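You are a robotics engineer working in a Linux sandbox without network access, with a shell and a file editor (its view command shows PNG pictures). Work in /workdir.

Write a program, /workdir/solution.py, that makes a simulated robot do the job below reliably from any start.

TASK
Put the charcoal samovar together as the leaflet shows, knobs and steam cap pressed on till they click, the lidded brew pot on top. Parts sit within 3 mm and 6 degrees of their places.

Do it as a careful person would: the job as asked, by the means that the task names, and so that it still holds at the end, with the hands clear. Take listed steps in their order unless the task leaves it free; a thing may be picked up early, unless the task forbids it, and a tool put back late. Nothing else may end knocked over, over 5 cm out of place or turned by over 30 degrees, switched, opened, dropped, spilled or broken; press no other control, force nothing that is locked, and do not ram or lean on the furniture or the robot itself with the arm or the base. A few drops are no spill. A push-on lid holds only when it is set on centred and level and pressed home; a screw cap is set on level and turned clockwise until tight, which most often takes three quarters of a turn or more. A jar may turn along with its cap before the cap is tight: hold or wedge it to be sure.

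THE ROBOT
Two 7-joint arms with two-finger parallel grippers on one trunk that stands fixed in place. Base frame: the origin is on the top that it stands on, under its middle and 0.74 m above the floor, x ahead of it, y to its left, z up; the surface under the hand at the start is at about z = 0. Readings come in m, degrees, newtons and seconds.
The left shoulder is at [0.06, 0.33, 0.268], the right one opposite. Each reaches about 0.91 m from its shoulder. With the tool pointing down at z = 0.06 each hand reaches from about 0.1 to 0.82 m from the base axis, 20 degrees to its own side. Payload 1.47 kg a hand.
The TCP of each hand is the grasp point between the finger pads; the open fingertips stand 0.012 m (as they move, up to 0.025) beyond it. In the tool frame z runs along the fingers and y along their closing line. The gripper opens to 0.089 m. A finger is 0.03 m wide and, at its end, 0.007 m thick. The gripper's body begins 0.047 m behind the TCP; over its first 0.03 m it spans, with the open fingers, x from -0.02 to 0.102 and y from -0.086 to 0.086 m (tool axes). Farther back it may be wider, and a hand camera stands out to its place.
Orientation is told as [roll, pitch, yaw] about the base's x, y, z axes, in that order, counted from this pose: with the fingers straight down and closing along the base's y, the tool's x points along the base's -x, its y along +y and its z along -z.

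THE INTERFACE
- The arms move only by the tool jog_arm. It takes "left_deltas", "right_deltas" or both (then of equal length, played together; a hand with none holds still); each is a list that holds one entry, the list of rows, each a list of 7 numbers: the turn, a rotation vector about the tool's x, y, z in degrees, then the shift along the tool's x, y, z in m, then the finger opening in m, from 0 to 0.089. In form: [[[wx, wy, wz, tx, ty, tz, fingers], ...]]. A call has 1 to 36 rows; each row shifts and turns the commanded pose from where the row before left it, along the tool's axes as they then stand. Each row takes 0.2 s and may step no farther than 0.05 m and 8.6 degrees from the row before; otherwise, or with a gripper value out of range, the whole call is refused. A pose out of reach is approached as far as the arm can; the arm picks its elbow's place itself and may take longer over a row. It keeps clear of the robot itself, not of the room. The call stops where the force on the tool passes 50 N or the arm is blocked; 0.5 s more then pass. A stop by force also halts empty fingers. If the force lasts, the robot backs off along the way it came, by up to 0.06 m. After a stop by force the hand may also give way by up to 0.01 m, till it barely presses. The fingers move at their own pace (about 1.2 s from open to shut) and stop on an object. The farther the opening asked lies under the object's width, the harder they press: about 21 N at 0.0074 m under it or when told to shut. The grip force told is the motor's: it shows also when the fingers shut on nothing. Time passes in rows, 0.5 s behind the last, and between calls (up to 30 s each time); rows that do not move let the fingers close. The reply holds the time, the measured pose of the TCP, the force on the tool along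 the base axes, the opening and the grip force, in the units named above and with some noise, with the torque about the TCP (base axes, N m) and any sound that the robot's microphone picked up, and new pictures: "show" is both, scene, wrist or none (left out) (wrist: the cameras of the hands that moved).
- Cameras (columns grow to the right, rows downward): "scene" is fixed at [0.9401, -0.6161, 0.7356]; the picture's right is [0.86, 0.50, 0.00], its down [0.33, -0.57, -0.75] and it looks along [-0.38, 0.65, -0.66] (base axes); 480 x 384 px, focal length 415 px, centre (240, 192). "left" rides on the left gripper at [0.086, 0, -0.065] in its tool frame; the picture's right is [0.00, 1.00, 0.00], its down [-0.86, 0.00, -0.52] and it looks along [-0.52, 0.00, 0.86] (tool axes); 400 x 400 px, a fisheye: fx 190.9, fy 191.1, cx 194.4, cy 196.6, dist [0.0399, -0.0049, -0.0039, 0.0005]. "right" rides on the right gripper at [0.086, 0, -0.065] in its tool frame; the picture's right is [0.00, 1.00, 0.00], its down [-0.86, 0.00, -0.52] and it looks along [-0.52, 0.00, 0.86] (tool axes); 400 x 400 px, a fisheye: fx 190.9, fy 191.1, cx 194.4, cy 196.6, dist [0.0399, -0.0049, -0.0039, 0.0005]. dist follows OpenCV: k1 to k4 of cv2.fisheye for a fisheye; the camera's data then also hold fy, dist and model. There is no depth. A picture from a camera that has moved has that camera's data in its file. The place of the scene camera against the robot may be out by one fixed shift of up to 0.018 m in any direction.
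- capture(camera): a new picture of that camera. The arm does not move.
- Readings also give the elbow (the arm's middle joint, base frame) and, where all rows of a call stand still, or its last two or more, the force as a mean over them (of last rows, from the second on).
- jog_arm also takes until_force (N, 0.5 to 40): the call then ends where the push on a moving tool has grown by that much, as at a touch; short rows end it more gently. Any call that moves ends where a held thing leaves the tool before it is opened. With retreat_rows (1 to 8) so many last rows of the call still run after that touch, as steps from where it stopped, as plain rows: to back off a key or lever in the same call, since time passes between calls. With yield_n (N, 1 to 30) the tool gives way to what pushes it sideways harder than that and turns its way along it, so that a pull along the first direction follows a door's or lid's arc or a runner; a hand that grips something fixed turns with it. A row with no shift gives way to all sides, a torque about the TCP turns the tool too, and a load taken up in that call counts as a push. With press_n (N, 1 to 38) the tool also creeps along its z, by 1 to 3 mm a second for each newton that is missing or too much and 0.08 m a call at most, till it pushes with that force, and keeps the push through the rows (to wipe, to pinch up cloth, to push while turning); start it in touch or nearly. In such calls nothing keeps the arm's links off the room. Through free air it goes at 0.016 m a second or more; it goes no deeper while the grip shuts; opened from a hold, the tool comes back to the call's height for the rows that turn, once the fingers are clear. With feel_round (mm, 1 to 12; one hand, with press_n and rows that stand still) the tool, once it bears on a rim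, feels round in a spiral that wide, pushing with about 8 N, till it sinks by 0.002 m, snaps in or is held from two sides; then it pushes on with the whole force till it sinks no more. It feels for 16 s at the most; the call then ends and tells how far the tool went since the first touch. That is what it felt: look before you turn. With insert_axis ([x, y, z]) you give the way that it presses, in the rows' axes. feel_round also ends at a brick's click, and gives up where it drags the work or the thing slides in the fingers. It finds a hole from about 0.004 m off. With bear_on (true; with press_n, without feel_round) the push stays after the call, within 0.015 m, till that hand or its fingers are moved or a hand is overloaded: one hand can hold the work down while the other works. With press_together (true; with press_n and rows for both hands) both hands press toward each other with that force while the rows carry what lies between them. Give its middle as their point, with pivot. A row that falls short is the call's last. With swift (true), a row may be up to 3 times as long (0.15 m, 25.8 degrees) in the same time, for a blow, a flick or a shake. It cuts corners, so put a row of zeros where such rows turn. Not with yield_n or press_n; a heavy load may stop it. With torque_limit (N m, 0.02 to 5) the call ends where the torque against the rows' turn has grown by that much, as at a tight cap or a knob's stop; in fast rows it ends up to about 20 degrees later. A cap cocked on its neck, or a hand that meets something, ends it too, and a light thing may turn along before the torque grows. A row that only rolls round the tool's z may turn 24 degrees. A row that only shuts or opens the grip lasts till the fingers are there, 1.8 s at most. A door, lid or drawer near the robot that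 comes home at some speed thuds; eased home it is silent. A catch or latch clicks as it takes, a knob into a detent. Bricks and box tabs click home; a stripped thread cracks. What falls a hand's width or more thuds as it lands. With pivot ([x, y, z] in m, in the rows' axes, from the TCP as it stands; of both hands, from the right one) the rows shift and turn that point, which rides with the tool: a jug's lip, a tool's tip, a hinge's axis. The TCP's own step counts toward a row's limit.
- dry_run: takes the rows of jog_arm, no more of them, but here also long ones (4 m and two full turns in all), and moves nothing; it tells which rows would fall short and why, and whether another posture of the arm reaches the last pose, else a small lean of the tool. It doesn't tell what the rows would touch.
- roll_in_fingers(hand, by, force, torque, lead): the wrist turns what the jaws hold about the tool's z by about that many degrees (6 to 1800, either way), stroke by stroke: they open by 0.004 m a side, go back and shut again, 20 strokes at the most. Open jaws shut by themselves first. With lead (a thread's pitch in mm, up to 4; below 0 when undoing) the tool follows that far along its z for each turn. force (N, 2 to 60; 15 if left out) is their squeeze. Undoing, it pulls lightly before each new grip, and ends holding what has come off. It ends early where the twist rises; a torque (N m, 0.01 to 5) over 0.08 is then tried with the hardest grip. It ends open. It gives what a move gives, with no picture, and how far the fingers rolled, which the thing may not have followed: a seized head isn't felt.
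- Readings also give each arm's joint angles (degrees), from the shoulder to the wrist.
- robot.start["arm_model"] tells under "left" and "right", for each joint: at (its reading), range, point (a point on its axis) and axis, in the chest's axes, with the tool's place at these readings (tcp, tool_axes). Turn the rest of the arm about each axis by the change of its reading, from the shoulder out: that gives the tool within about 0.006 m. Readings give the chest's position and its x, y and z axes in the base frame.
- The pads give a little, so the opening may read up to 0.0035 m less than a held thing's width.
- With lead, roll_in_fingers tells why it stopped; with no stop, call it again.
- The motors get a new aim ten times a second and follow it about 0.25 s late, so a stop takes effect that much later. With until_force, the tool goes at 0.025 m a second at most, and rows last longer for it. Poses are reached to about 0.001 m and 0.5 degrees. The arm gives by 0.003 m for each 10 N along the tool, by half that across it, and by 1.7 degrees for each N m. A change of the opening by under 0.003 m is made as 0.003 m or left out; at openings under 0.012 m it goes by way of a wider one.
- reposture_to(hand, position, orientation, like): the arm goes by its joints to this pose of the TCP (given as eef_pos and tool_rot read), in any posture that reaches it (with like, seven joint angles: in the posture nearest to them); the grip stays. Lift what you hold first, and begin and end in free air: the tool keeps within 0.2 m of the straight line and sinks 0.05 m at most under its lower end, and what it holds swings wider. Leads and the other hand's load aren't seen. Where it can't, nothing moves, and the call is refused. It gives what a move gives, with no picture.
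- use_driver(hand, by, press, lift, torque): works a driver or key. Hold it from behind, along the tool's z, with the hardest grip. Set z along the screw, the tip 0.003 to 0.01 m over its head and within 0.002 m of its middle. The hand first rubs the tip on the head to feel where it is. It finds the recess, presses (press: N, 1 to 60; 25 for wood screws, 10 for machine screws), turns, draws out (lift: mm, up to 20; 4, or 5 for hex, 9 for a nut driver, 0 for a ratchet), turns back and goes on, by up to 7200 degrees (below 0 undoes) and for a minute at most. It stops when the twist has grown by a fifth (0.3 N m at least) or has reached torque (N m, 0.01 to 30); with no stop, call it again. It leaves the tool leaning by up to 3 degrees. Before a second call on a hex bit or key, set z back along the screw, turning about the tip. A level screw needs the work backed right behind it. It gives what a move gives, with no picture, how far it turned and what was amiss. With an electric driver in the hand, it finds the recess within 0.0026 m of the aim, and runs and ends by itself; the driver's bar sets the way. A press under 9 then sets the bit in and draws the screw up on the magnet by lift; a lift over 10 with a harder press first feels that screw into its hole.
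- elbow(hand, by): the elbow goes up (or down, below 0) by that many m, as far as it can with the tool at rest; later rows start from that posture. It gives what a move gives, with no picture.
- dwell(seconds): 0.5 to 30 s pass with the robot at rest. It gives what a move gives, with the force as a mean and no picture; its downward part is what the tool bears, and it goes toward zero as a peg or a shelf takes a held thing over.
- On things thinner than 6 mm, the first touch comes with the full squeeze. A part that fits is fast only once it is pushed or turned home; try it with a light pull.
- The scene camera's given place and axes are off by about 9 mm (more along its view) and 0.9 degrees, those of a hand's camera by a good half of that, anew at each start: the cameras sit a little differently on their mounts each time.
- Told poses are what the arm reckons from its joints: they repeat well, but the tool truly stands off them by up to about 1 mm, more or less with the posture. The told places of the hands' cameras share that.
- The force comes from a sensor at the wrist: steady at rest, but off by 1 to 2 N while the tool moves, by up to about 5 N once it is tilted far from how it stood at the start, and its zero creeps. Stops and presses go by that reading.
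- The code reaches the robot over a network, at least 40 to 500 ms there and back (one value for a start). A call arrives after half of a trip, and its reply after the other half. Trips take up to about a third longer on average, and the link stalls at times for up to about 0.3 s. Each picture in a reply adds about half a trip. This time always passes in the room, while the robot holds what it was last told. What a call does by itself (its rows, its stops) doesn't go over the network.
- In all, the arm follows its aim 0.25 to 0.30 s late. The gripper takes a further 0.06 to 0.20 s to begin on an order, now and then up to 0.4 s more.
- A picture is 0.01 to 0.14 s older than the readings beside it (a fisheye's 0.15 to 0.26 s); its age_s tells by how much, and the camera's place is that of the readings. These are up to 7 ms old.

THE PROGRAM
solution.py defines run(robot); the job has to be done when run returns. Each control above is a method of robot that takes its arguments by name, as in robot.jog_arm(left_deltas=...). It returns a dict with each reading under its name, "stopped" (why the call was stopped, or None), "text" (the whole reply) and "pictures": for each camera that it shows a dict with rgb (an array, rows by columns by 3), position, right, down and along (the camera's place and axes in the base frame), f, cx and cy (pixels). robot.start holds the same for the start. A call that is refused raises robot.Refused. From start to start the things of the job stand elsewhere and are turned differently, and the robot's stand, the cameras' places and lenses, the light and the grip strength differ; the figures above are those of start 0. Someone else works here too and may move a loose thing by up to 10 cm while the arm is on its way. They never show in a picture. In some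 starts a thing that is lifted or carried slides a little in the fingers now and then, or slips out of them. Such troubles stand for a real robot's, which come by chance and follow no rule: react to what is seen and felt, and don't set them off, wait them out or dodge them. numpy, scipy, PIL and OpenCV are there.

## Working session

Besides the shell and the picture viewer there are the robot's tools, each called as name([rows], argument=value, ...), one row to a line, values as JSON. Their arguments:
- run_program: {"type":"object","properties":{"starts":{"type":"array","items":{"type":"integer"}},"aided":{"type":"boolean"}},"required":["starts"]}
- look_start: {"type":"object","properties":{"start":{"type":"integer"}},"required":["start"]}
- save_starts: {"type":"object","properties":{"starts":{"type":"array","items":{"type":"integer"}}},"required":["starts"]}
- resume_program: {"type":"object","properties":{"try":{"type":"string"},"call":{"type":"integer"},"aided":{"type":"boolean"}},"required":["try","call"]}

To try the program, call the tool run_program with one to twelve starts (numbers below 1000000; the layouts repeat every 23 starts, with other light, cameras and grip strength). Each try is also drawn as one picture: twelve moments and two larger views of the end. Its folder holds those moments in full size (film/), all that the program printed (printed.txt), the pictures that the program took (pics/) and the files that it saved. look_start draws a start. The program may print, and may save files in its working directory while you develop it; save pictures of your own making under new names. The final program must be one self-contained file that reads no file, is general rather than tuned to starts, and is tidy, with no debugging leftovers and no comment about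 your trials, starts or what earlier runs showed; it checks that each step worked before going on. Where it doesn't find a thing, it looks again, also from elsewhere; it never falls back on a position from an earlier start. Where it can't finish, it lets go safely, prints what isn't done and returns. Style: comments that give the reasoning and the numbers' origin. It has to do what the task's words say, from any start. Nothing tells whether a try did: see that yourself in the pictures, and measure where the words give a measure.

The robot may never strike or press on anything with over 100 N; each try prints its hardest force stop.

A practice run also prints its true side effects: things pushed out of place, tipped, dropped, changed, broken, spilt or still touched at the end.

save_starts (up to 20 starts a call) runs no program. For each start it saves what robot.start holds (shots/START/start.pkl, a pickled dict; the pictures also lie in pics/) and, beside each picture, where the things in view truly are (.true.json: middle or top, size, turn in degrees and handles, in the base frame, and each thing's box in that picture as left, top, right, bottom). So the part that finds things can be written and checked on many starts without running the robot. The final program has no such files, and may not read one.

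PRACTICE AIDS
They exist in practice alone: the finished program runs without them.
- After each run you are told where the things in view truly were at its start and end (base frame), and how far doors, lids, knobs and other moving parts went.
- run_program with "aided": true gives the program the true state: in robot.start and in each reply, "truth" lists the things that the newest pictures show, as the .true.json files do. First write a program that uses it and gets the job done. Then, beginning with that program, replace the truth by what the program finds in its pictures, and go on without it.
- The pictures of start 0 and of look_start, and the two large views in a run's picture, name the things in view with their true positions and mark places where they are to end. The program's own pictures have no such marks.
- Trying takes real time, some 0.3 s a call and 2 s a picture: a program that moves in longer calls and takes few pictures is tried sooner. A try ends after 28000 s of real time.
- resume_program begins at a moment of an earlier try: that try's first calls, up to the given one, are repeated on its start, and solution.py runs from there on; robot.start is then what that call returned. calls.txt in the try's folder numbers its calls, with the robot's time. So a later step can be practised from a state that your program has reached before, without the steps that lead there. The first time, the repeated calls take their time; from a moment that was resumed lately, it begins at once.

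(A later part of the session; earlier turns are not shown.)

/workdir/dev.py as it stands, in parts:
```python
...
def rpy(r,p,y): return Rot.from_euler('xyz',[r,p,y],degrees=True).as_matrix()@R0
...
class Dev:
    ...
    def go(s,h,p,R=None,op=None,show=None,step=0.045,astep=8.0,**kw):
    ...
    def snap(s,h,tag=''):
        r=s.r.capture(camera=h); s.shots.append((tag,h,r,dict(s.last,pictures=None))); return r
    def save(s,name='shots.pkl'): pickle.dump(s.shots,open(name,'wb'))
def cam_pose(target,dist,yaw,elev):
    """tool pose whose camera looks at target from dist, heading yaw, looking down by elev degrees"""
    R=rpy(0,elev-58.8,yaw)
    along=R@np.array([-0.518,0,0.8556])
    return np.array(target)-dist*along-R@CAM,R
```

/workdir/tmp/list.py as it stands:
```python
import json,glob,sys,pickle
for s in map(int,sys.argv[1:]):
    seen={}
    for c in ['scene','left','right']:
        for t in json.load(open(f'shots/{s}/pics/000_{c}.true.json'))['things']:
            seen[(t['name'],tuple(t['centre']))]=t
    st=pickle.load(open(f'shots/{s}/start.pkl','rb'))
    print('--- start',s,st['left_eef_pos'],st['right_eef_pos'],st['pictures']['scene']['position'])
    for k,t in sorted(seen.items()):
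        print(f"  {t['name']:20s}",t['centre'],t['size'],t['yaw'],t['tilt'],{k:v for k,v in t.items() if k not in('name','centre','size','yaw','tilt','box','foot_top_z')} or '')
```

run_program(starts=[0], aided=true)

```text
start 0: the program ran to its end; ended at 7 s after 8 calls; force stops 0; side effects: none; picture: runs/004_start0/film.png
truly, at the start (base frame, m): charcoal samovar middle [0.453, 0.02, 0.075], turned -123.0 degrees; copper flue middle [0.606, -0.314, 0.07], turned 4.0 degrees; ring lid middle [0.46, 0.259, 0.026], turned 89.0 degrees; tap key middle [0.574, -0.394, 0.037], turned 97.0 degrees; wooden grip middle [0.564, -0.259, 0.019], turned -47.0 degrees; wooden grip middle [0.48, -0.22, 0.019], turned -1.0 degrees; samovar crown middle [0.554, 0.363, 0.027], turned 83.0 degrees; little brew pot middle [0.67, 0.244, 0.036], turned -33.0 degrees; brew pot lid middle [0.663, 0.377, 0.023], turned 161.0 degrees; black lid knob middle [0.705, -0.214, 0.009], turned -91.0 degrees; black lid knob middle [0.434, -0.327, 0.021], turned 120.0 degrees; steam cap middle [0.611, -0.362, 0.019], turned 179.0 degrees; samovar leaflet middle [0.2, -0.03, 0.133], turned 92.0 degrees
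truly, at the end (base frame, m): charcoal samovar middle [0.453, 0.02, 0.075], turned -123.0 degrees; copper flue middle [0.606, -0.314, 0.07], turned 4.0 degrees; ring lid middle [0.46, 0.259, 0.026], turned 89.0 degrees; tap key middle [0.574, -0.394, 0.037], turned 97.0 degrees; wooden grip middle [0.564, -0.259, 0.019], turned -47.0 degrees; wooden grip middle [0.48, -0.22, 0.019], turned -1.0 degrees; samovar crown middle [0.554, 0.363, 0.027], turned 83.0 degrees; little brew pot middle [0.67, 0.244, 0.036], turned -33.0 degrees; brew pot lid middle [0.663, 0.377, 0.023], turned 161.0 degrees; black lid knob middle [0.705, -0.214, 0.009], turned -91.0 degrees; black lid knob middle [0.434, -0.327, 0.021], turned 120.0 degrees; steam cap middle [0.611, -0.362, 0.019], turned 179.0 degrees; samovar leaflet middle [0.2, -0.03, 0.133], turned 92.0 degrees; drying board middle [0.539, 0.309, 0.005], turned 89.0 degrees
['Refused', 'start']
dict_keys(['stopped', 'text', 't', 'left_eef_pos', 'left_tool_rot', 'left_ft_force', 'left_wrist_torque', 'left_grip_width', 'left_gripper_force', 'left_joint angles', 'left_elbow', 'right_eef_pos', 'right_tool_rot', 'right_ft_force', 'right_wrist_torque', 'right_grip_width', 'right_gripper_force', 'right_joint angles', 'right_elbow', 'chest position', 'chest axes', 'truth', 'pictures', 'arm_model'])
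dict_keys(['stopped', 'text', 'taken', 'truth', 'pictures'])
taken
left t 2.5 err mm [ 0.3 -0.5  0.5] deg [0. 0. 0.] [31.1, -35.6, -15.7, 118.6, -9.1, 96.0, -162.7] [0.3, -0.1, 0.0]
every row is in reach
every row is in reach
every row is in reach
every row is in reach
right t 4.3 err mm [ 0.1  0.2 -0.3] deg [-0.2  0.2  0.1] [68.9, -26.6, -27.2, 110.5, -11.8, 93.7, -156.6] [0.1, -0.2, -0.4]
t: 4.3
left_eef_pos: [0.3504, 0.2992, 0.4006]
left_tool_rot: [0.0, 0.0, 0.0]
left_ft_force: [0.0, 0.1, -0.1]
left_wrist_torque: [-0.01, 0.0, -0.01]
left_grip_width: 0.0888
left_gripper_force: 0.0
left_joint angles: [31.1, -35.6, -15.7, 118.5, -9.1, 96.0, -162.7]
left_elbow: [-0.0438, 0.4091, 0.5358]
right_eef_pos: [0.3601, -0.1498, 0.3997]
right_tool_rot: [-0.1, 0.3, 20.1]
right_ft_force: [0.1, -0.2, -0.4]
right_wrist_torque: [0.02, 0.01, 0.01]
right_grip_width: 0.0888
right_gripper_force: 0.0
right_joint angles: [68.9, -26.6, -27.2, 110.5, -11.8, 93.7, -156.6]
right_elbow: [0.05, -0.422, 0.551]
right joints allow a turn about the tool's z of: [360.0, -80.0]
chest position: [-0.0001, -0.0, 0.2679]
chest axes: [[1.0, 0.0, 0.0], [0.0, 1.0, 0.0], [0.0, 0.0, 1.0]]
left t 6.4 err mm [-0.4  1.  -0.7] deg [ 0.   0.  -0.1] [25.9, -35.2, -12.7, 119.0, -7.3, 95.4, -145.3] [0.2, 0.0, -0.1]
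t: 6.4
left_eef_pos: [0.3496, 0.301, 0.3993]
left_tool_rot: [0.0, 0.0, 19.9]
left_ft_force: [0.2, 0.0, -0.1]
left_wrist_torque: [0.01, 0.04, 0.0]
left_grip_width: 0.0888
left_gripper_force: 0.0
left_joint angles: [25.9, -35.2, -12.7, 119.0, -7.3, 95.4, -145.3]
left_elbow: [-0.049, 0.396, 0.537]
right_eef_pos: [0.3598, -0.1502, 0.4002]
right_tool_rot: [-0.1, 0.2, 20.0]
right_ft_force: [0.1, -0.1, -0.1]
right_wrist_torque: [0.02, 0.02, 0.01]
right_grip_width: 0.0888
right_gripper_force: 0.0
right_joint angles: [68.8, -26.7, -27.1, 110.5, -11.8, 93.7, -156.5]
right_elbow: [0.05, -0.422, 0.551]
left joints allow a turn about the tool's z of: [110.0, -360.0]
chest position: [-0.0001, -0.0, 0.2679]
chest axes: [[1.0, 0.0, 0.0], [0.0, 1.0, 0.0], [0.0, 0.0, 1.0]]
```

```bash
cd /workdir; cat >> dev.py <<'E'
def goyaw(d,h,target,dist,yaw,elev,tag='',ynow=[0,0]):
    p,R=cam_pose(target,dist,yaw,elev)
    d.go(h,p,R); d.snap(h,tag)
E
cat > solution.py <<'E'
import sys; sys.path.insert(0,'/workdir')
from dev import *
def run(robot):
    d=Dev(robot)
    d.go('left',[0.35,0.4,0.4],rpy(0,0,0))
    d.go('right',[0.38,-0.25,0.4],rpy(0,0,-90))
    d.go('right',[0.38,-0.2,0.38],rpy(0,0,-174))
    c=np.array([0.2,-0.044,0.133]); u=np.array([-np.sin(np.radians(6)),np.cos(np.radians(6)),0]); n=np.array([u[1],-u[0],0])
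    up=-n*np.sin(np.radians(35))+np.array([0,0,np.cos(np.radians(35))])
    for k,(b,aa) in enumerate([(0.055,[-0.165,-0.083,0,0.083,0.165]),(-0.075,[0.165,0.083,0,-0.083,-0.165])]):
        for a in aa:
            goyaw(d,'right',c+a*u+b*up,0.135,-174,35 if k==0 else 38,'leaf')
    d.go('right',[0.38,-0.2,0.3],rpy(0,0,-174))
    d.save()
E
```

```text
(no output)
```

run_program(starts=[13], aided=true)

```text
start 13: the program ran to its end; ended at 28 s after 24 calls; force stops 0; side effects: none; picture: runs/005_start13/film.png
truly, at the start (base frame, m): charcoal samovar middle [0.648, -0.05, 0.075], turned -2.0 degrees; copper flue middle [0.398, -0.312, 0.07], turned 30.0 degrees; ring lid middle [0.505, 0.293, 0.026], turned -1.0 degrees; tap key middle [0.637, -0.324, 0.037], turned 69.0 degrees; wooden grip middle [0.696, -0.294, 0.009], turned -172.0 degrees; wooden grip middle [0.489, -0.217, 0.019], turned -165.0 degrees; samovar crown middle [0.389, 0.346, 0.024], turned 157.0 degrees; little brew pot middle [0.417, 0.183, 0.036], turned 170.0 degrees; brew pot lid middle [0.656, 0.328, 0.023], turned 50.0 degrees; black lid knob middle [0.554, -0.206, 0.021], turned -99.0 degrees; black lid knob middle [0.427, -0.231, 0.021], turned 86.0 degrees; steam cap middle [0.621, -0.24, 0.019], turned 32.0 degrees; samovar leaflet middle [0.2, -0.044, 0.133], turned 96.0 degrees; drying board middle [0.538, 0.241, 0.005], turned 87.0 degrees; polishing board middle [0.539, -0.318, 0.015], turned 90.0 degrees
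truly, at the end (base frame, m): charcoal samovar middle [0.648, -0.05, 0.075], turned -2.0 degrees; copper flue middle [0.398, -0.312, 0.07], turned 30.0 degrees; ring lid middle [0.505, 0.293, 0.026], turned -1.0 degrees; tap key middle [0.637, -0.324, 0.037], turned 69.0 degrees; wooden grip middle [0.696, -0.294, 0.009], turned -172.0 degrees; wooden grip middle [0.489, -0.217, 0.019], turned -165.0 degrees; samovar crown middle [0.389, 0.346, 0.024], turned 157.0 degrees; little brew pot middle [0.417, 0.183, 0.036], turned 170.0 degrees; brew pot lid middle [0.656, 0.328, 0.023], turned 50.0 degrees; black lid knob middle [0.554, -0.206, 0.021], turned -99.0 degrees; black lid knob middle [0.427, -0.231, 0.021], turned 86.0 degrees; steam cap middle [0.621, -0.24, 0.019], turned 32.0 degrees; samovar leaflet middle [0.179, -0.041, 0.133], turned 94.0 degrees; polishing board middle [0.539, -0.318, 0.015], turned 90.0 degrees; gilt-rimmed glass middle [0.338, 0.535, 0.051], turned 90.0 degrees; glass holder middle [0.422, 0.508, 0.038], turned 90.0 degrees
left t 2.0 err mm [-0.6  1.  -0.1] deg [-0.1  0.   0. ] [41.1, -42.7, -31.9, 116.9, -21.3, 100.5, -167.5] [-0.5, 0.1, 0.1]
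right t 5.2 err mm [ 0.   0.  -0.1] deg [ 0.1 -0.1 -0.1] [38.6, -28.5, -17.1, 114.0, -8.0, 93.3, -66.9] [-0.1, -0.1, -0.1]
right t 8.2 err mm [-0.2  0.   0.3] deg [-0.   0.2  0.1] [24.0, -24.6, -1.4, 115.6, -0.5, 89.1, 16.6] [-0.1, -0.1, 0.0]
right t 10.1 err mm [ 0.9 -0.3 -0.2] deg [-0.2 -0.1 -0.1] [27.9, -41.4, 1.1, 150.3, 9.5, 93.2, 21.4] [0.6, 0.2, 1.3]
right t 11.6 err mm [-0.4  0.4 -0. ] deg [-0.2 -0.   0.3] [32.4, -32.3, 9.9, 144.6, 18.0, 88.0, 29.7] [0.8, -0.3, 0.8]
right t 13.8 err mm [ 0.5 -0.6  0.4] deg [0.1 0.  0.1] [35.0, -21.0, 17.3, 135.9, 22.7, 82.7, 37.7] [0.0, -0.1, 0.0]
right t 15.5 err mm [0.5 0.1 0.2] deg [ 0.1  0.  -0.1] [37.2, -7.9, 23.8, 124.4, 22.9, 78.3, 46.7] [0.6, 0.0, 0.4]
right t 16.9 err mm [-0.3  0.4  0.6] deg [-0.   0.1  0. ] [40.7, 6.6, 28.2, 110.0, 18.5, 76.1, 56.6] [0.7, 0.3, 0.1]
right t 18.6 err mm [-0.   0.  -0.8] deg [0.2 0.1 0. ] [39.8, 19.9, 24.6, 111.2, 10.8, 62.2, 51.8] [-0.3, 0.0, 0.1]
right t 20.2 err mm [ 0.1 -0.9  0.6] deg [-0.1 -0.1 -0.2] [33.8, 7.6, 23.5, 126.0, 14.8, 61.1, 42.8] [0.1, 0.3, 0.0]
right t 22.4 err mm [0.3 0.8 0.2] deg [-0.1 -0.2 -0.2] [29.1, -3.5, 20.0, 137.9, 17.1, 62.0, 32.8] [-0.2, -0.1, 0.1]
right t 24.0 err mm [ 0.4  0.  -0.4] deg [0.2 0.2 0.1] [24.4, -13.0, 14.1, 147.3, 15.7, 64.3, 22.3] [-0.3, -0.2, 0.0]
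right t 25.4 err mm [-0.1  0.3 -0.1] deg [0.1 0.  0.2] [18.6, -20.4, 7.2, 153.8, 10.0, 66.6, 13.1] [-0.2, 0.1, 0.2]
right t 27.6 err mm [-0.5  0.7  0.3] deg [-0.4 -0.  -0.1] [16.8, -26.2, 4.6, 129.9, 1.7, 76.2, 14.6] [-0.1, 0.0, 0.1]
```

```bash
cd /workdir; ls runs/005_start13 runs/005_start13/pics; cat runs/005_start13/calls.txt | head -8 | cut -c1-250; cat > tmp/sheet.py <<'E'
import sys,pickle,numpy as np,cv2
from PIL import Image
def sheet(ims,cols,out,scale=1):
    ims=[cv2.resize(i,None,fx=scale,fy=scale,interpolation=cv2.INTER_CUBIC) if scale!=1 else i for i in ims]
    h=max(i.shape[0] for i in ims);w=max(i.shape[1] for i in ims);rows=-(-len(ims)//cols)
    S=np.zeros((rows*h,cols*w,3),np.uint8)
    for k,i in enumerate(ims): S[k//cols*h:k//cols*h+i.shape[0],k%cols*w:k%cols*w+i.shape[1]]=i
    Image.fromarray(S).save(out)
E
python3 -c "
import sys;sys.path.insert(0,'tmp')
from sheet import *
S=pickle.load(open('runs/005_start13/shots.pkl','rb'))
ims=[s[2]['pictures']['right']['rgb'][::-1,::-1] for s in S]
sheet(ims,4,'tmp/a.png')
"
```

```text
runs/005_start13:
calls.txt
film
film.png
pics
printed.txt
shots.pkl
solution.py

runs/005_start13/pics:
000_left.json
000_left.png
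000_right.json
000_right.png
000_scene.json
000_scene.png
006_right.json
006_right.png
009_right.json
009_right.png
011_right.json
011_right.png
014_right.json
014_right.png
016_right.json
016_right.png
018_right.json
018_right.png
020_right.json
020_right.png
023_right.json
023_right.png
025_right.json
025_right.png
027_right.json
027_right.png
1 2.0 s jog_arm
2 5.2 s jog_arm
3 8.2 s jog_arm
4 10.1 s jog_arm
5 10.3 s capture
6 11.6 s jog_arm
7 11.8 s capture
8 13.8 s jog_arm
```

View /workdir/tmp/a.png

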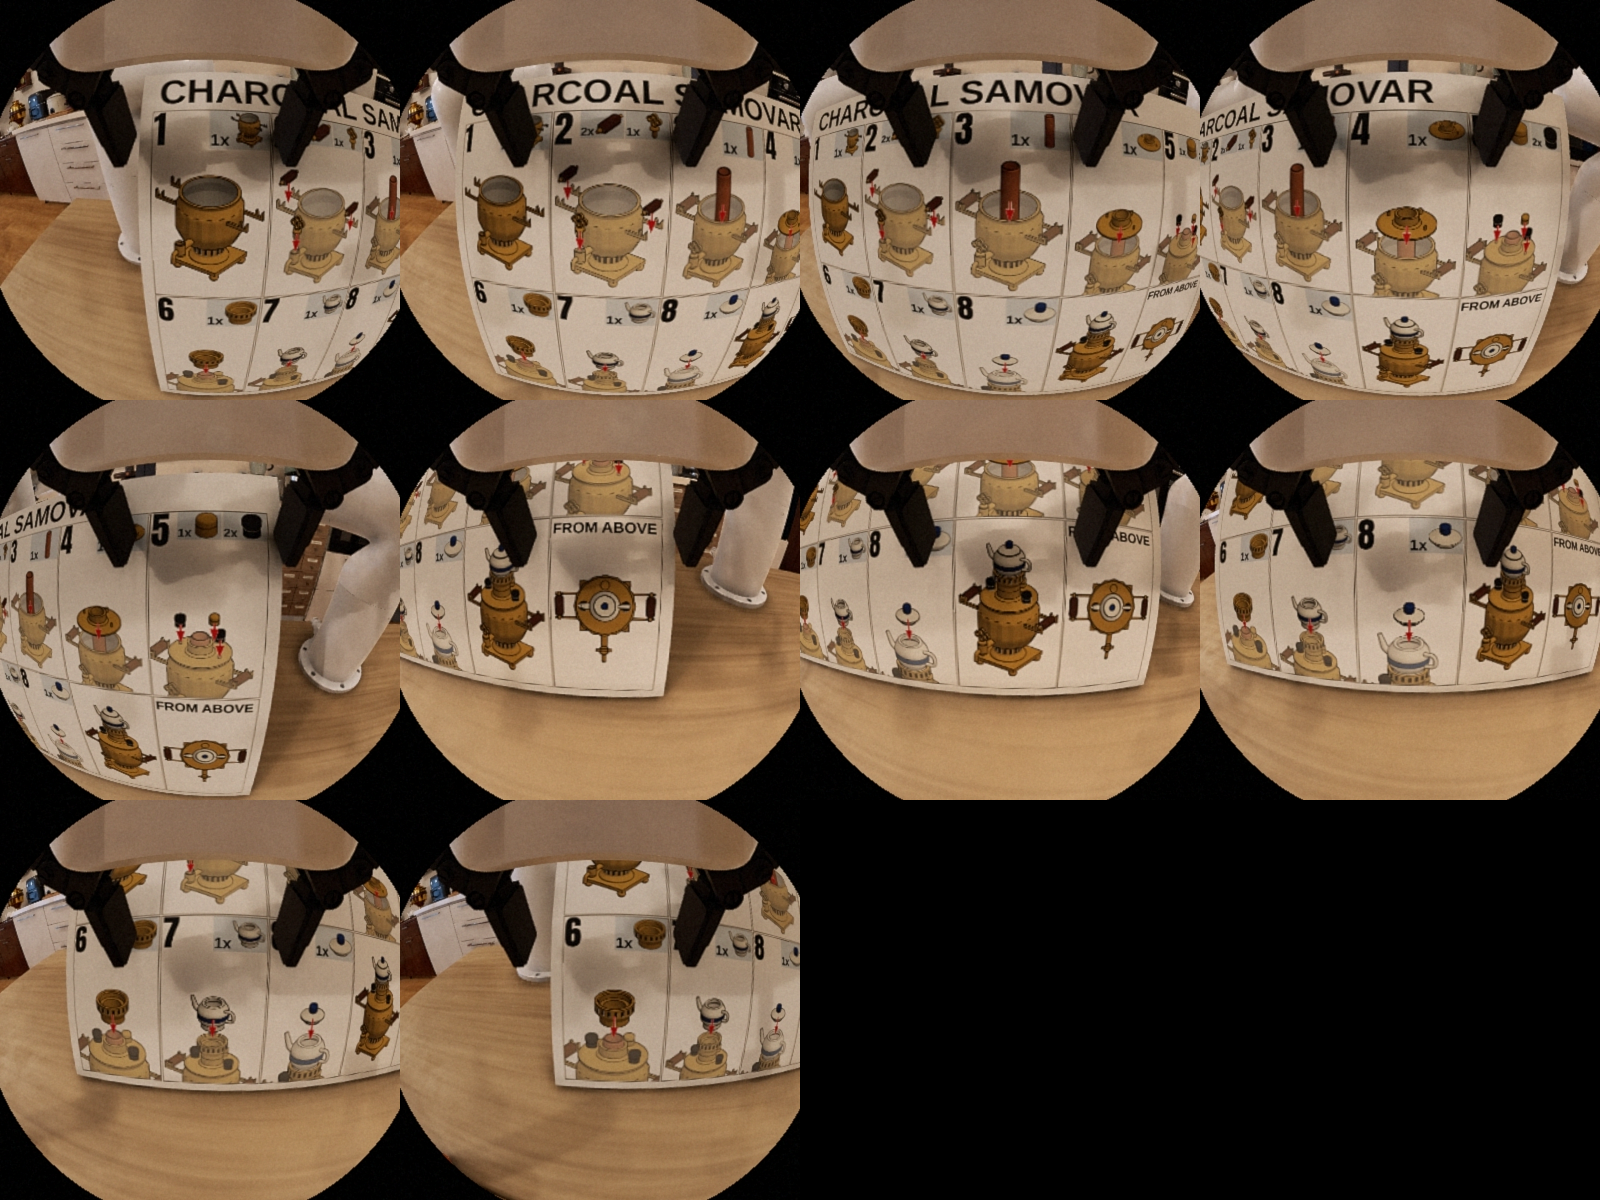

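View /workdir/runs/005_start13/film.png

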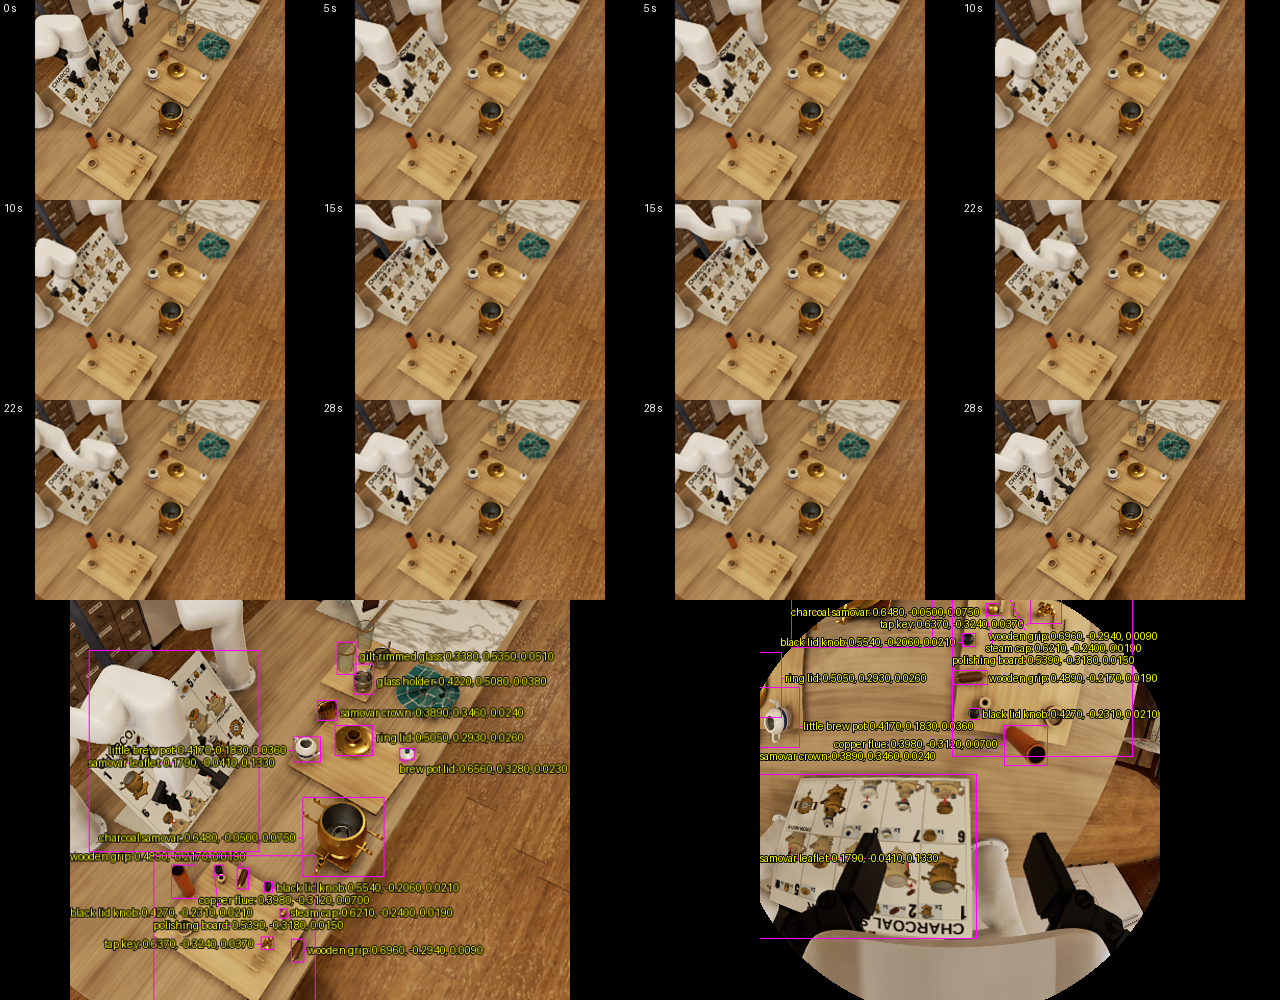

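```bash
cd /workdir; python3 -c "
import sys;sys.path.insert(0,'tmp')
from sheet import *
S=pickle.load(open('runs/005_start13/shots.pkl','rb'))
ims=[s[2]['pictures']['right']['rgb'][::-1,::-1] for s in S]
g=lambda a:(255*(a/255.)**0.75).astype(np.uint8)
sheet([g(ims[k][150:310,135:285]) for k in (0,1,2,3,4)]+[g(ims[9][140:300,135:285])],3,'tmp/a.png',4)
sheet([g(ims[k][130:290,135:285]) for k in (8,7,6,5)],2,'tmp/b.png',5)
"
```

```text
(no output)
```

View /workdir/tmp/a.png

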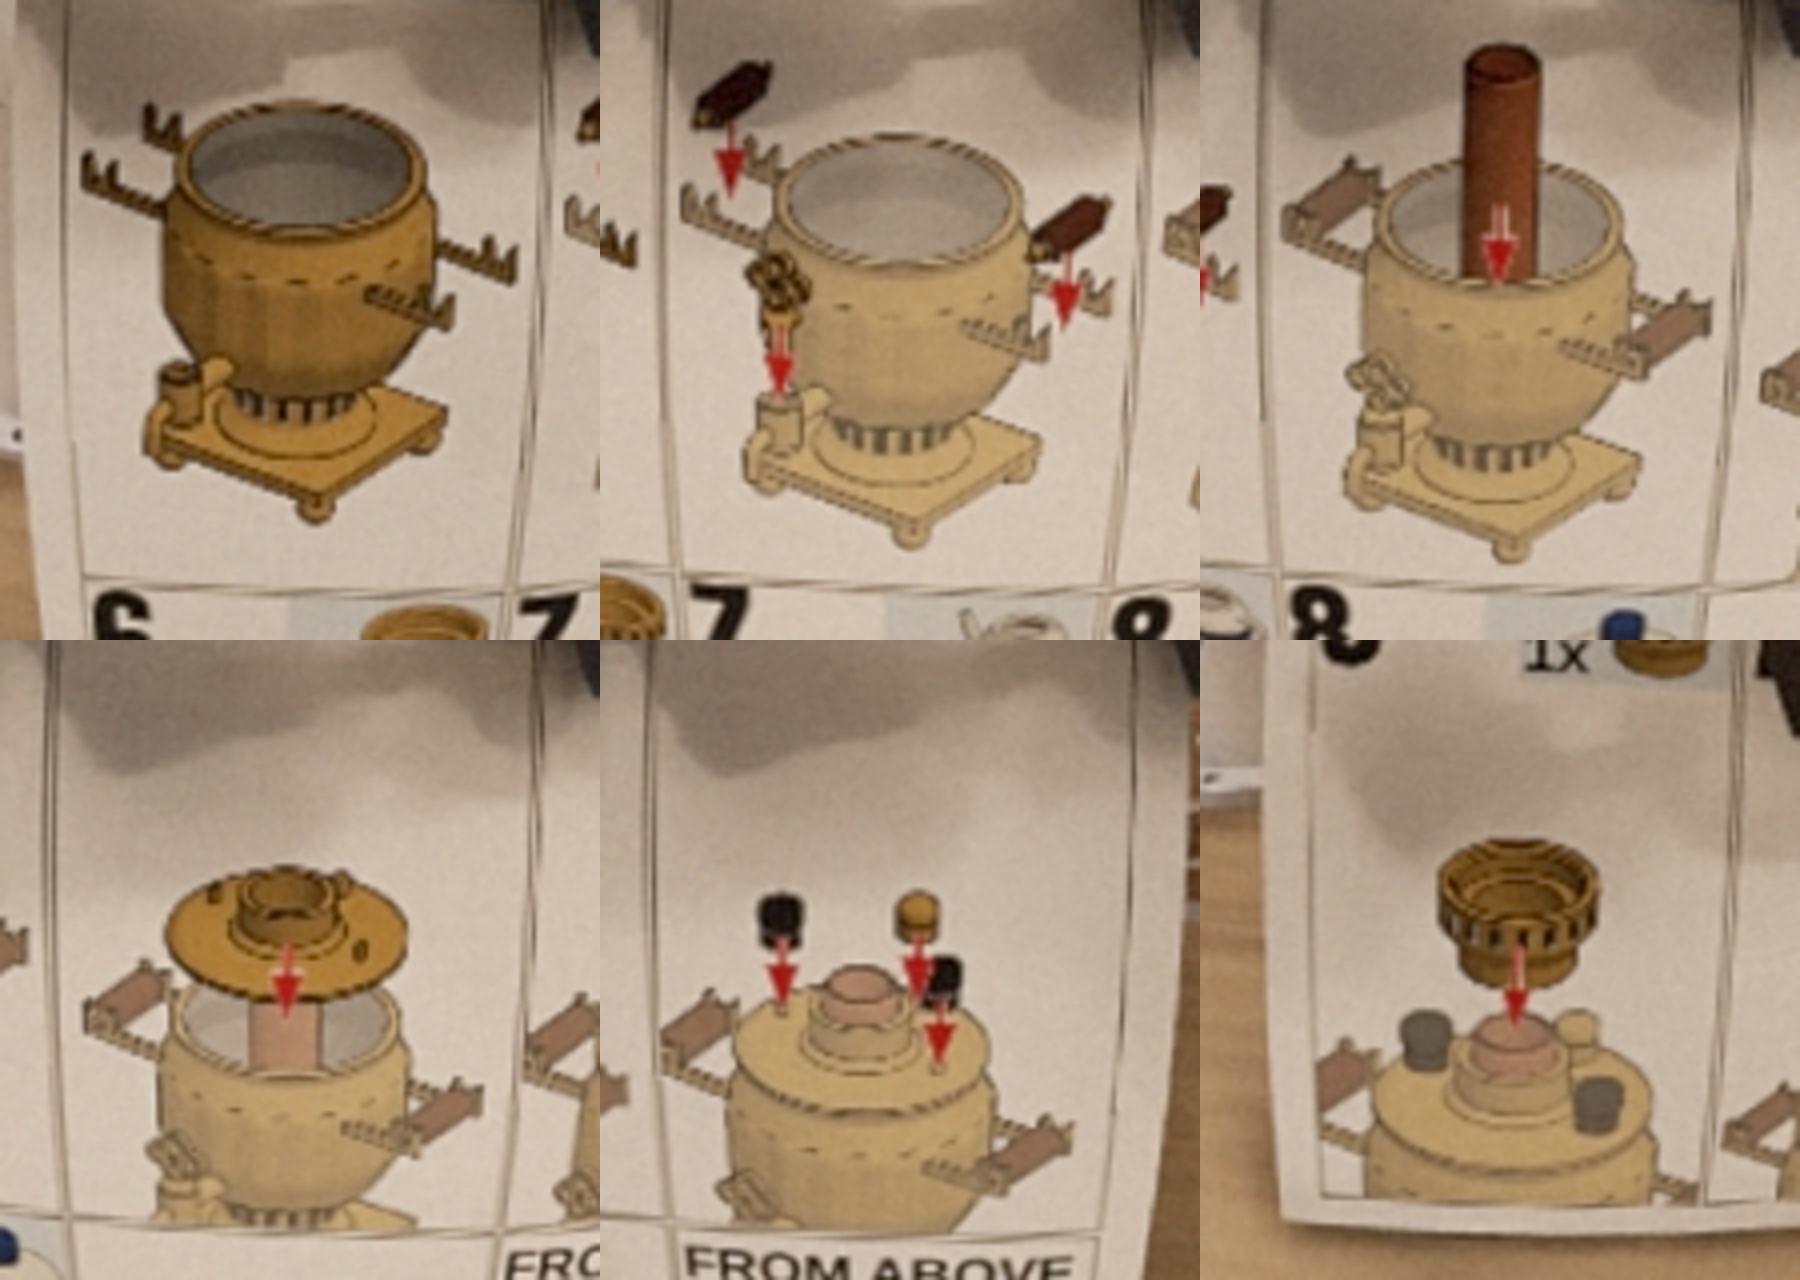

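View /workdir/tmp/b.png

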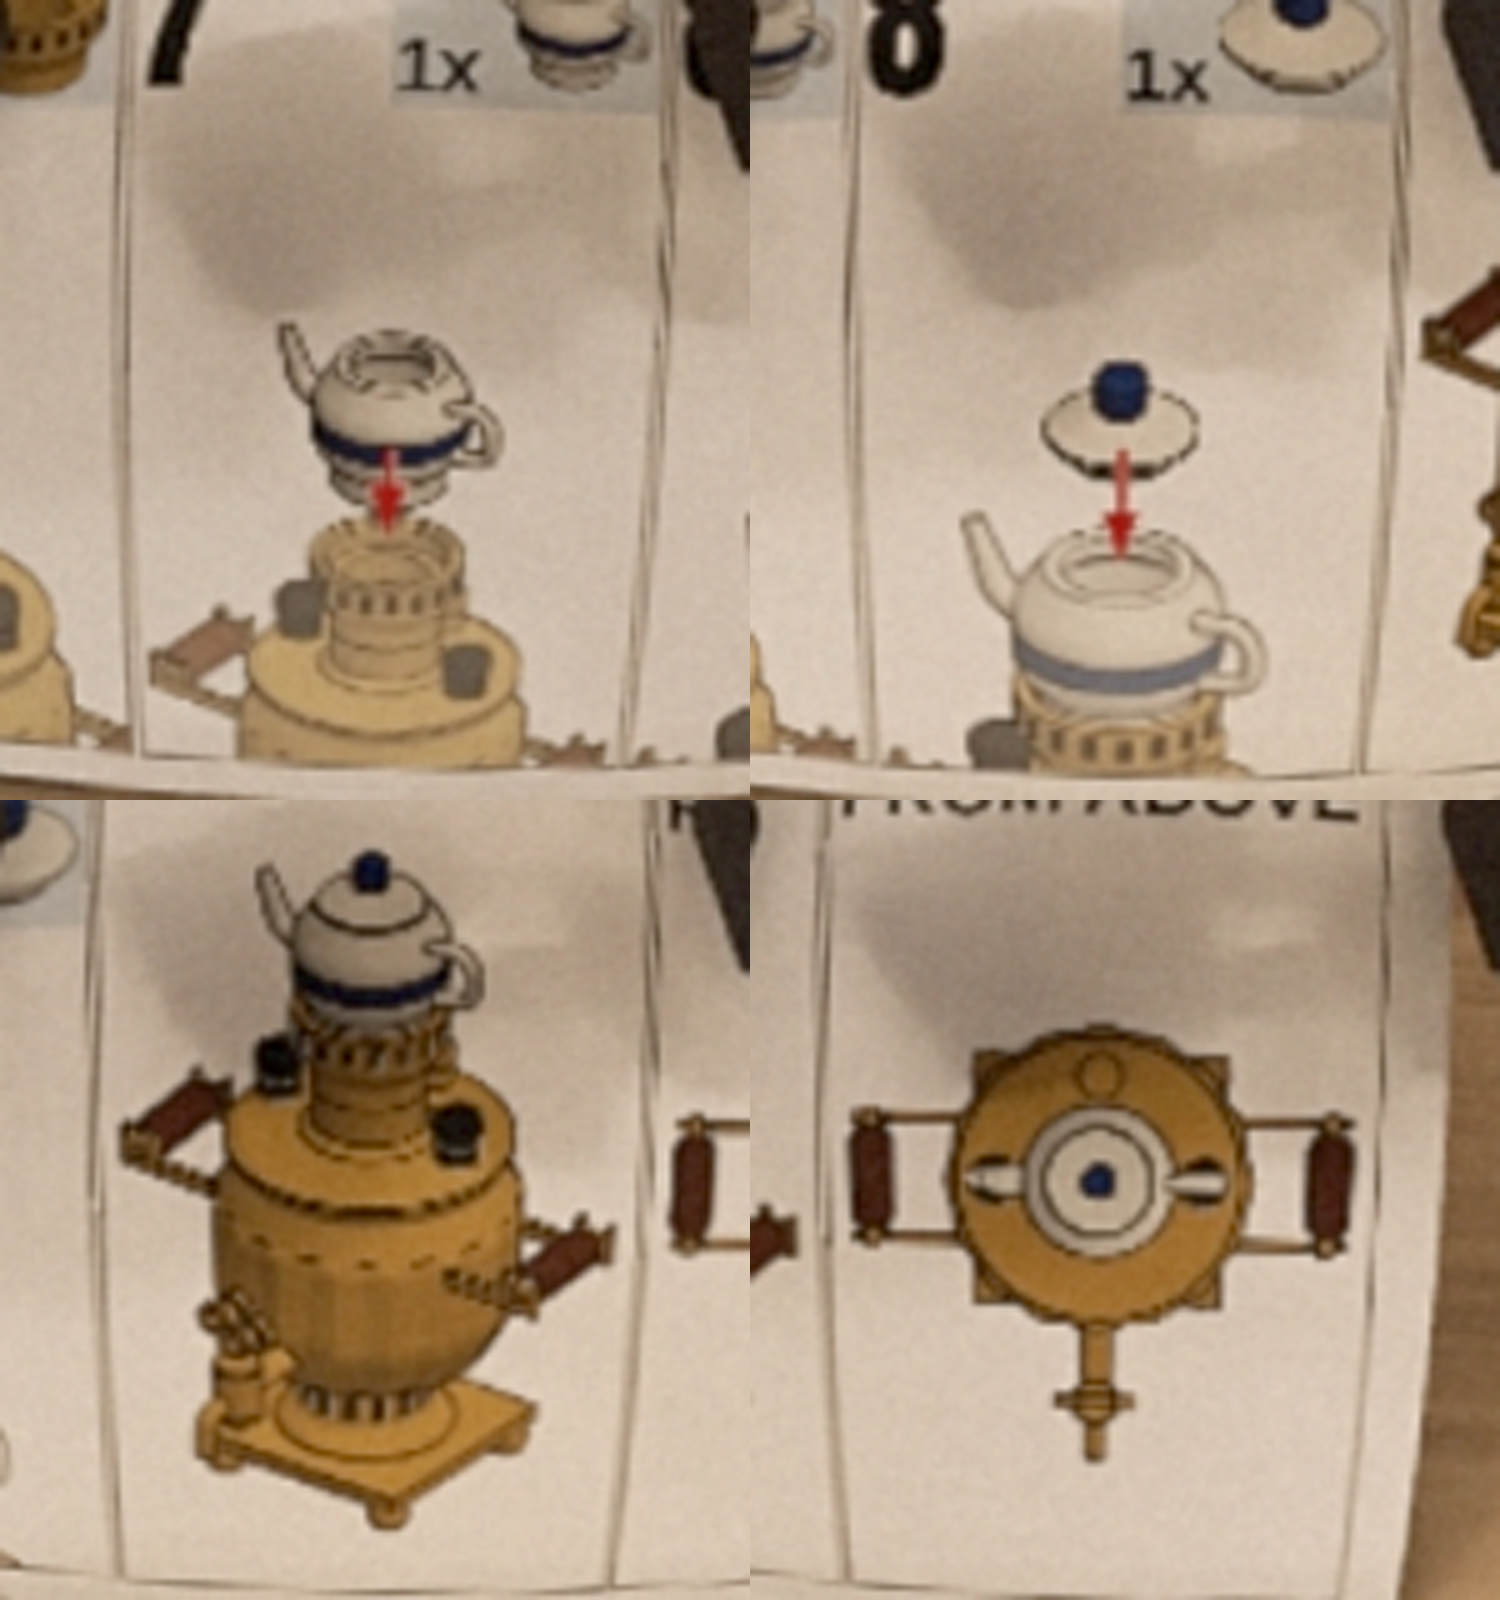

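```bash
cd /workdir
cat > solution.py <<'E'
import sys; sys.path.insert(0,'/workdir')
from dev import *
def run(robot):
    d=Dev(robot)
    T={}
    for t in robot.start['truth']: T.setdefault(t['name'],[]).append(t)
    print(robot.start['truth'][0])
    d.go('left',[0.35,0.42,0.4],rpy(0,0,0))
    S=np.array([0.521,-0.04,0.0])
    # orbit of the samovar, right hand
    for yaw in (20,-25,-70,-115,-160,-205,-250,-295):
        for (dist,elev,z) in ((0.23,60,0.12),(0.17,80,0.15),(0.24,35,0.10)):
            if elev<50 and yaw>-60: continue
            p,R=cam_pose(S+[0,0,z],dist,yaw,elev)
            d.go('right',p,R); d.snap('right','sam')
        p,R=cam_pose(S+[0,0,.12],0.25,yaw-22,60); d.go('right',p,R)
    d.save()
E
```

```text
(no output)
```

run_program(starts=[14], aided=true)

```text
start 14: the program ran to its end; ended at 56 s after 53 calls; force stops 0; side effects: none; picture: runs/006_start14/film.png
truly, at the start (base frame, m): charcoal samovar middle [0.521, -0.04, 0.075], turned -54.0 degrees; copper flue middle [0.432, -0.243, 0.07], turned -76.0 degrees; ring lid middle [0.438, 0.214, 0.026], turned -178.0 degrees; tap key middle [0.669, -0.287, 0.037], turned -49.0 degrees; wooden grip middle [0.434, -0.338, 0.019], turned 49.0 degrees; wooden grip middle [0.647, -0.444, 0.019], turned -75.0 degrees; samovar crown middle [0.512, 0.325, 0.027], turned -73.0 degrees; little brew pot middle [0.652, 0.215, 0.036], turned -100.0 degrees; brew pot lid middle [0.674, 0.366, 0.018], turned -130.0 degrees; black lid knob middle [0.516, -0.424, 0.021], turned 180.0 degrees; black lid knob middle [0.618, -0.312, 0.021], turned -68.0 degrees; steam cap middle [0.53, -0.328, 0.019], turned -136.0 degrees; samovar leaflet middle [0.213, -0.047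, 0.133], turned 86.0 degrees; drying board middle [0.54, 0.235, 0.005], turned 90.0 degrees; polishing board middle [0.55, -0.33, 0.015], turned 88.0 degrees
truly, at the end (base frame, m): charcoal samovar middle [0.521, -0.04, 0.075], turned -54.0 degrees; copper flue middle [0.432, -0.243, 0.07], turned -76.0 degrees; ring lid middle [0.438, 0.214, 0.026], turned -178.0 degrees; tap key middle [0.669, -0.287, 0.037], turned -49.0 degrees; wooden grip middle [0.434, -0.338, 0.019], turned 49.0 degrees; wooden grip middle [0.647, -0.444, 0.019], turned -75.0 degrees; samovar crown middle [0.512, 0.325, 0.027], turned -73.0 degrees; little brew pot middle [0.652, 0.215, 0.036], turned -100.0 degrees; brew pot lid middle [0.674, 0.366, 0.018], turned -130.0 degrees; black lid knob middle [0.516, -0.424, 0.021], turned 180.0 degrees; black lid knob middle [0.618, -0.312, 0.021], turned -68.0 degrees; steam cap middle [0.53, -0.328, 0.019], turned -136.0 degrees; samovar leaflet middle [0.213, -0.047, 0.133], turned 86.0 degrees; gilt-rimmed glass middle [0.338, 0.535, 0.051], turned 90.0 degrees; polishing board middle [0.55, -0.33, 0.015], turned 88.0 degrees; glass holder middle [0.422, 0.508, 0.038], turned 90.0 degrees
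[-0.4  0.2  0.5] deg [-0.1  0.1  0.1] [60.9, 20.0, -31.5, 87.4, 11.7, 75.1, -60.0] [-0.2, 0.2, -0.7]
right t 20.8 err mm [-0.2  0.7  0.2] deg [-0.2  0.1  0.1] [63.6, 21.6, -36.6, 89.6, 13.9, 72.4, -40.2] [-0.1, -0.1, -0.1]
right t 23.0 err mm [ 0.3  0.  -1.3] deg [-0.  0. -0.] [64.1, -0.4, -37.5, 123.7, 19.5, 41.4, -51.4] [0.3, -0.1, 0.3]
right t 25.4 err mm [-4.1 -9.1  1.2] deg [ 3.7 -1.8 -0.3] [45.0, 64.3, -28.4, 20.2, 15.1, 114.5, -32.3] [-0.1, 0.2, 0.0]
right t 27.9 err mm [-0.5 -0.7  0.4] deg [-0.1  0.1  0.3] [67.4, 26.8, -45.6, 82.9, 19.6, 77.4, -22.4] [0.1, -0.2, 0.1]
right t 29.1 err mm [ 1.1 -0.3  0. ] deg [-0.   0.  -0.4] [71.7, 26.7, -51.2, 88.3, 21.3, 74.0, -1.6] [-0.3, 0.0, 0.0]
right t 30.7 err mm [-0.8  0.4 -0.9] deg [ 0.1 -0.2  0.1] [93.8, -6.4, -58.7, 128.3, -18.5, 35.4, 27.5] [0.0, -0.3, 0.0]
right t 32.8 err mm [-17.5  -6.    1.8] deg [ 2.5 -6.6 -0. ] [40.4, 60.2, -40.4, 30.7, 34.7, 111.7, 1.1] [-0.3, 0.2, 0.0]
right t 34.5 err mm [-0.4 -0.9 -0.4] deg [ 0.1 -0.  -0.1] [75.1, 31.6, -61.2, 84.4, 27.5, 79.1, 15.1] [-0.5, -0.3, -0.5]
right t 35.7 err mm [ 0.9 -0.7  0.3] deg [ 0.1 -0.  -0.2] [81.6, 32.2, -67.7, 90.7, 29.6, 76.7, 35.6] [0.2, -0.3, 0.0]
right t 37.3 err mm [-0.5  0.5  0.4] deg [0.1 0.2 0.2] [116.3, 33.0, -85.8, 114.3, 18.9, 52.6, 49.3] [-0.2, -0.3, 0.0]
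right t 39.5 err mm [-0.1  0.5  0.5] deg [-0.3 -0.3  0.3] [38.4, 52.1, -45.1, 51.2, 45.8, 107.6, 31.1] [-0.4, 0.0, 0.1]
right t 41.5 err mm [ 0.2  0.1 -0.4] deg [0.4 0.2 0. ] [81.9, 31.2, -70.3, 90.0, 29.1, 79.4, 56.1] [-0.1, 0.3, -0.1]
right t 42.7 err mm [-0.3  0.  -0.1] deg [-0.1 -0.   0. ] [88.8, 32.6, -75.8, 95.6, 31.0, 77.5, 78.1] [0.2, -0.1, -0.6]
right t 44.3 err mm [ 0.6 -0.3  0.3] deg [-0.3 -0.2 -0.2] [95.1, 46.9, -75.7, 88.8, 24.1, 79.5, 89.8] [-0.1, 0.1, -0.1]
right t 46.5 err mm [ 0.3 -0.1 -0.6] deg [0.1 0.2 0.1] [65.6, 28.5, -64.4, 100.5, 49.0, 80.9, 57.7] [-0.1, 0.0, -0.1]
right t 48.6 err mm [-0.3 -0.4  0.4] deg [-0.4 -0.2 -0.2] [93.6, 32.6, -82.4, 96.7, 31.3, 80.3, 98.9] [0.0, -0.5, 0.0]
right t 49.9 err mm [-0.1  0.8  0.2] deg [0.5 0.3 0.2] [96.0, 36.8, -84.9, 98.8, 36.8, 80.9, 119.7] [-0.1, 0.1, -0.1]
right t 51.4 err mm [ 0.  -0.6 -1.1] deg [-0.2  0.   0. ] [70.8, 55.2, -67.7, 60.5, 33.1, 104.6, 129.9] [0.0, 0.2, -0.3]
right t 53.6 err mm [ 0.1 -0.2  0.8] deg [ 0.1 -0.3 -0.2] [126.1, 26.7, -112.2, 132.5, 55.6, 54.9, 97.5] [0.0, -0.1, 0.2]
right t 55.5 err mm [ 0.3  0.8 -0.2] deg [-0.1  0.1  0.1] [100.8, 37.7, -90.5, 99.4, 37.1, 83.9, 141.6] [-0.1, 0.4, -0.2]
```

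```bash
cd /workdir; python3 -c "
import sys;sys.path.insert(0,'tmp')
from sheet import *
S=pickle.load(open('runs/006_start14/shots.pkl','rb'))
print(len(S))
ims=[s[2]['pictures']['right']['rgb'][::-1,::-1][90:330,80:320] for s in S]
sheet(ims,6,'tmp/a.png',1.25)
print(S[0][2]['truth'][0])
"
```

```text
22
{'name': 'charcoal samovar', 'centre': [0.521, -0.04, 0.075], 'size': [0.192, 0.173, 0.15], 'yaw': -54.0, 'tilt': 0, 'foot_top_z': [0.0, 0.15]}
```

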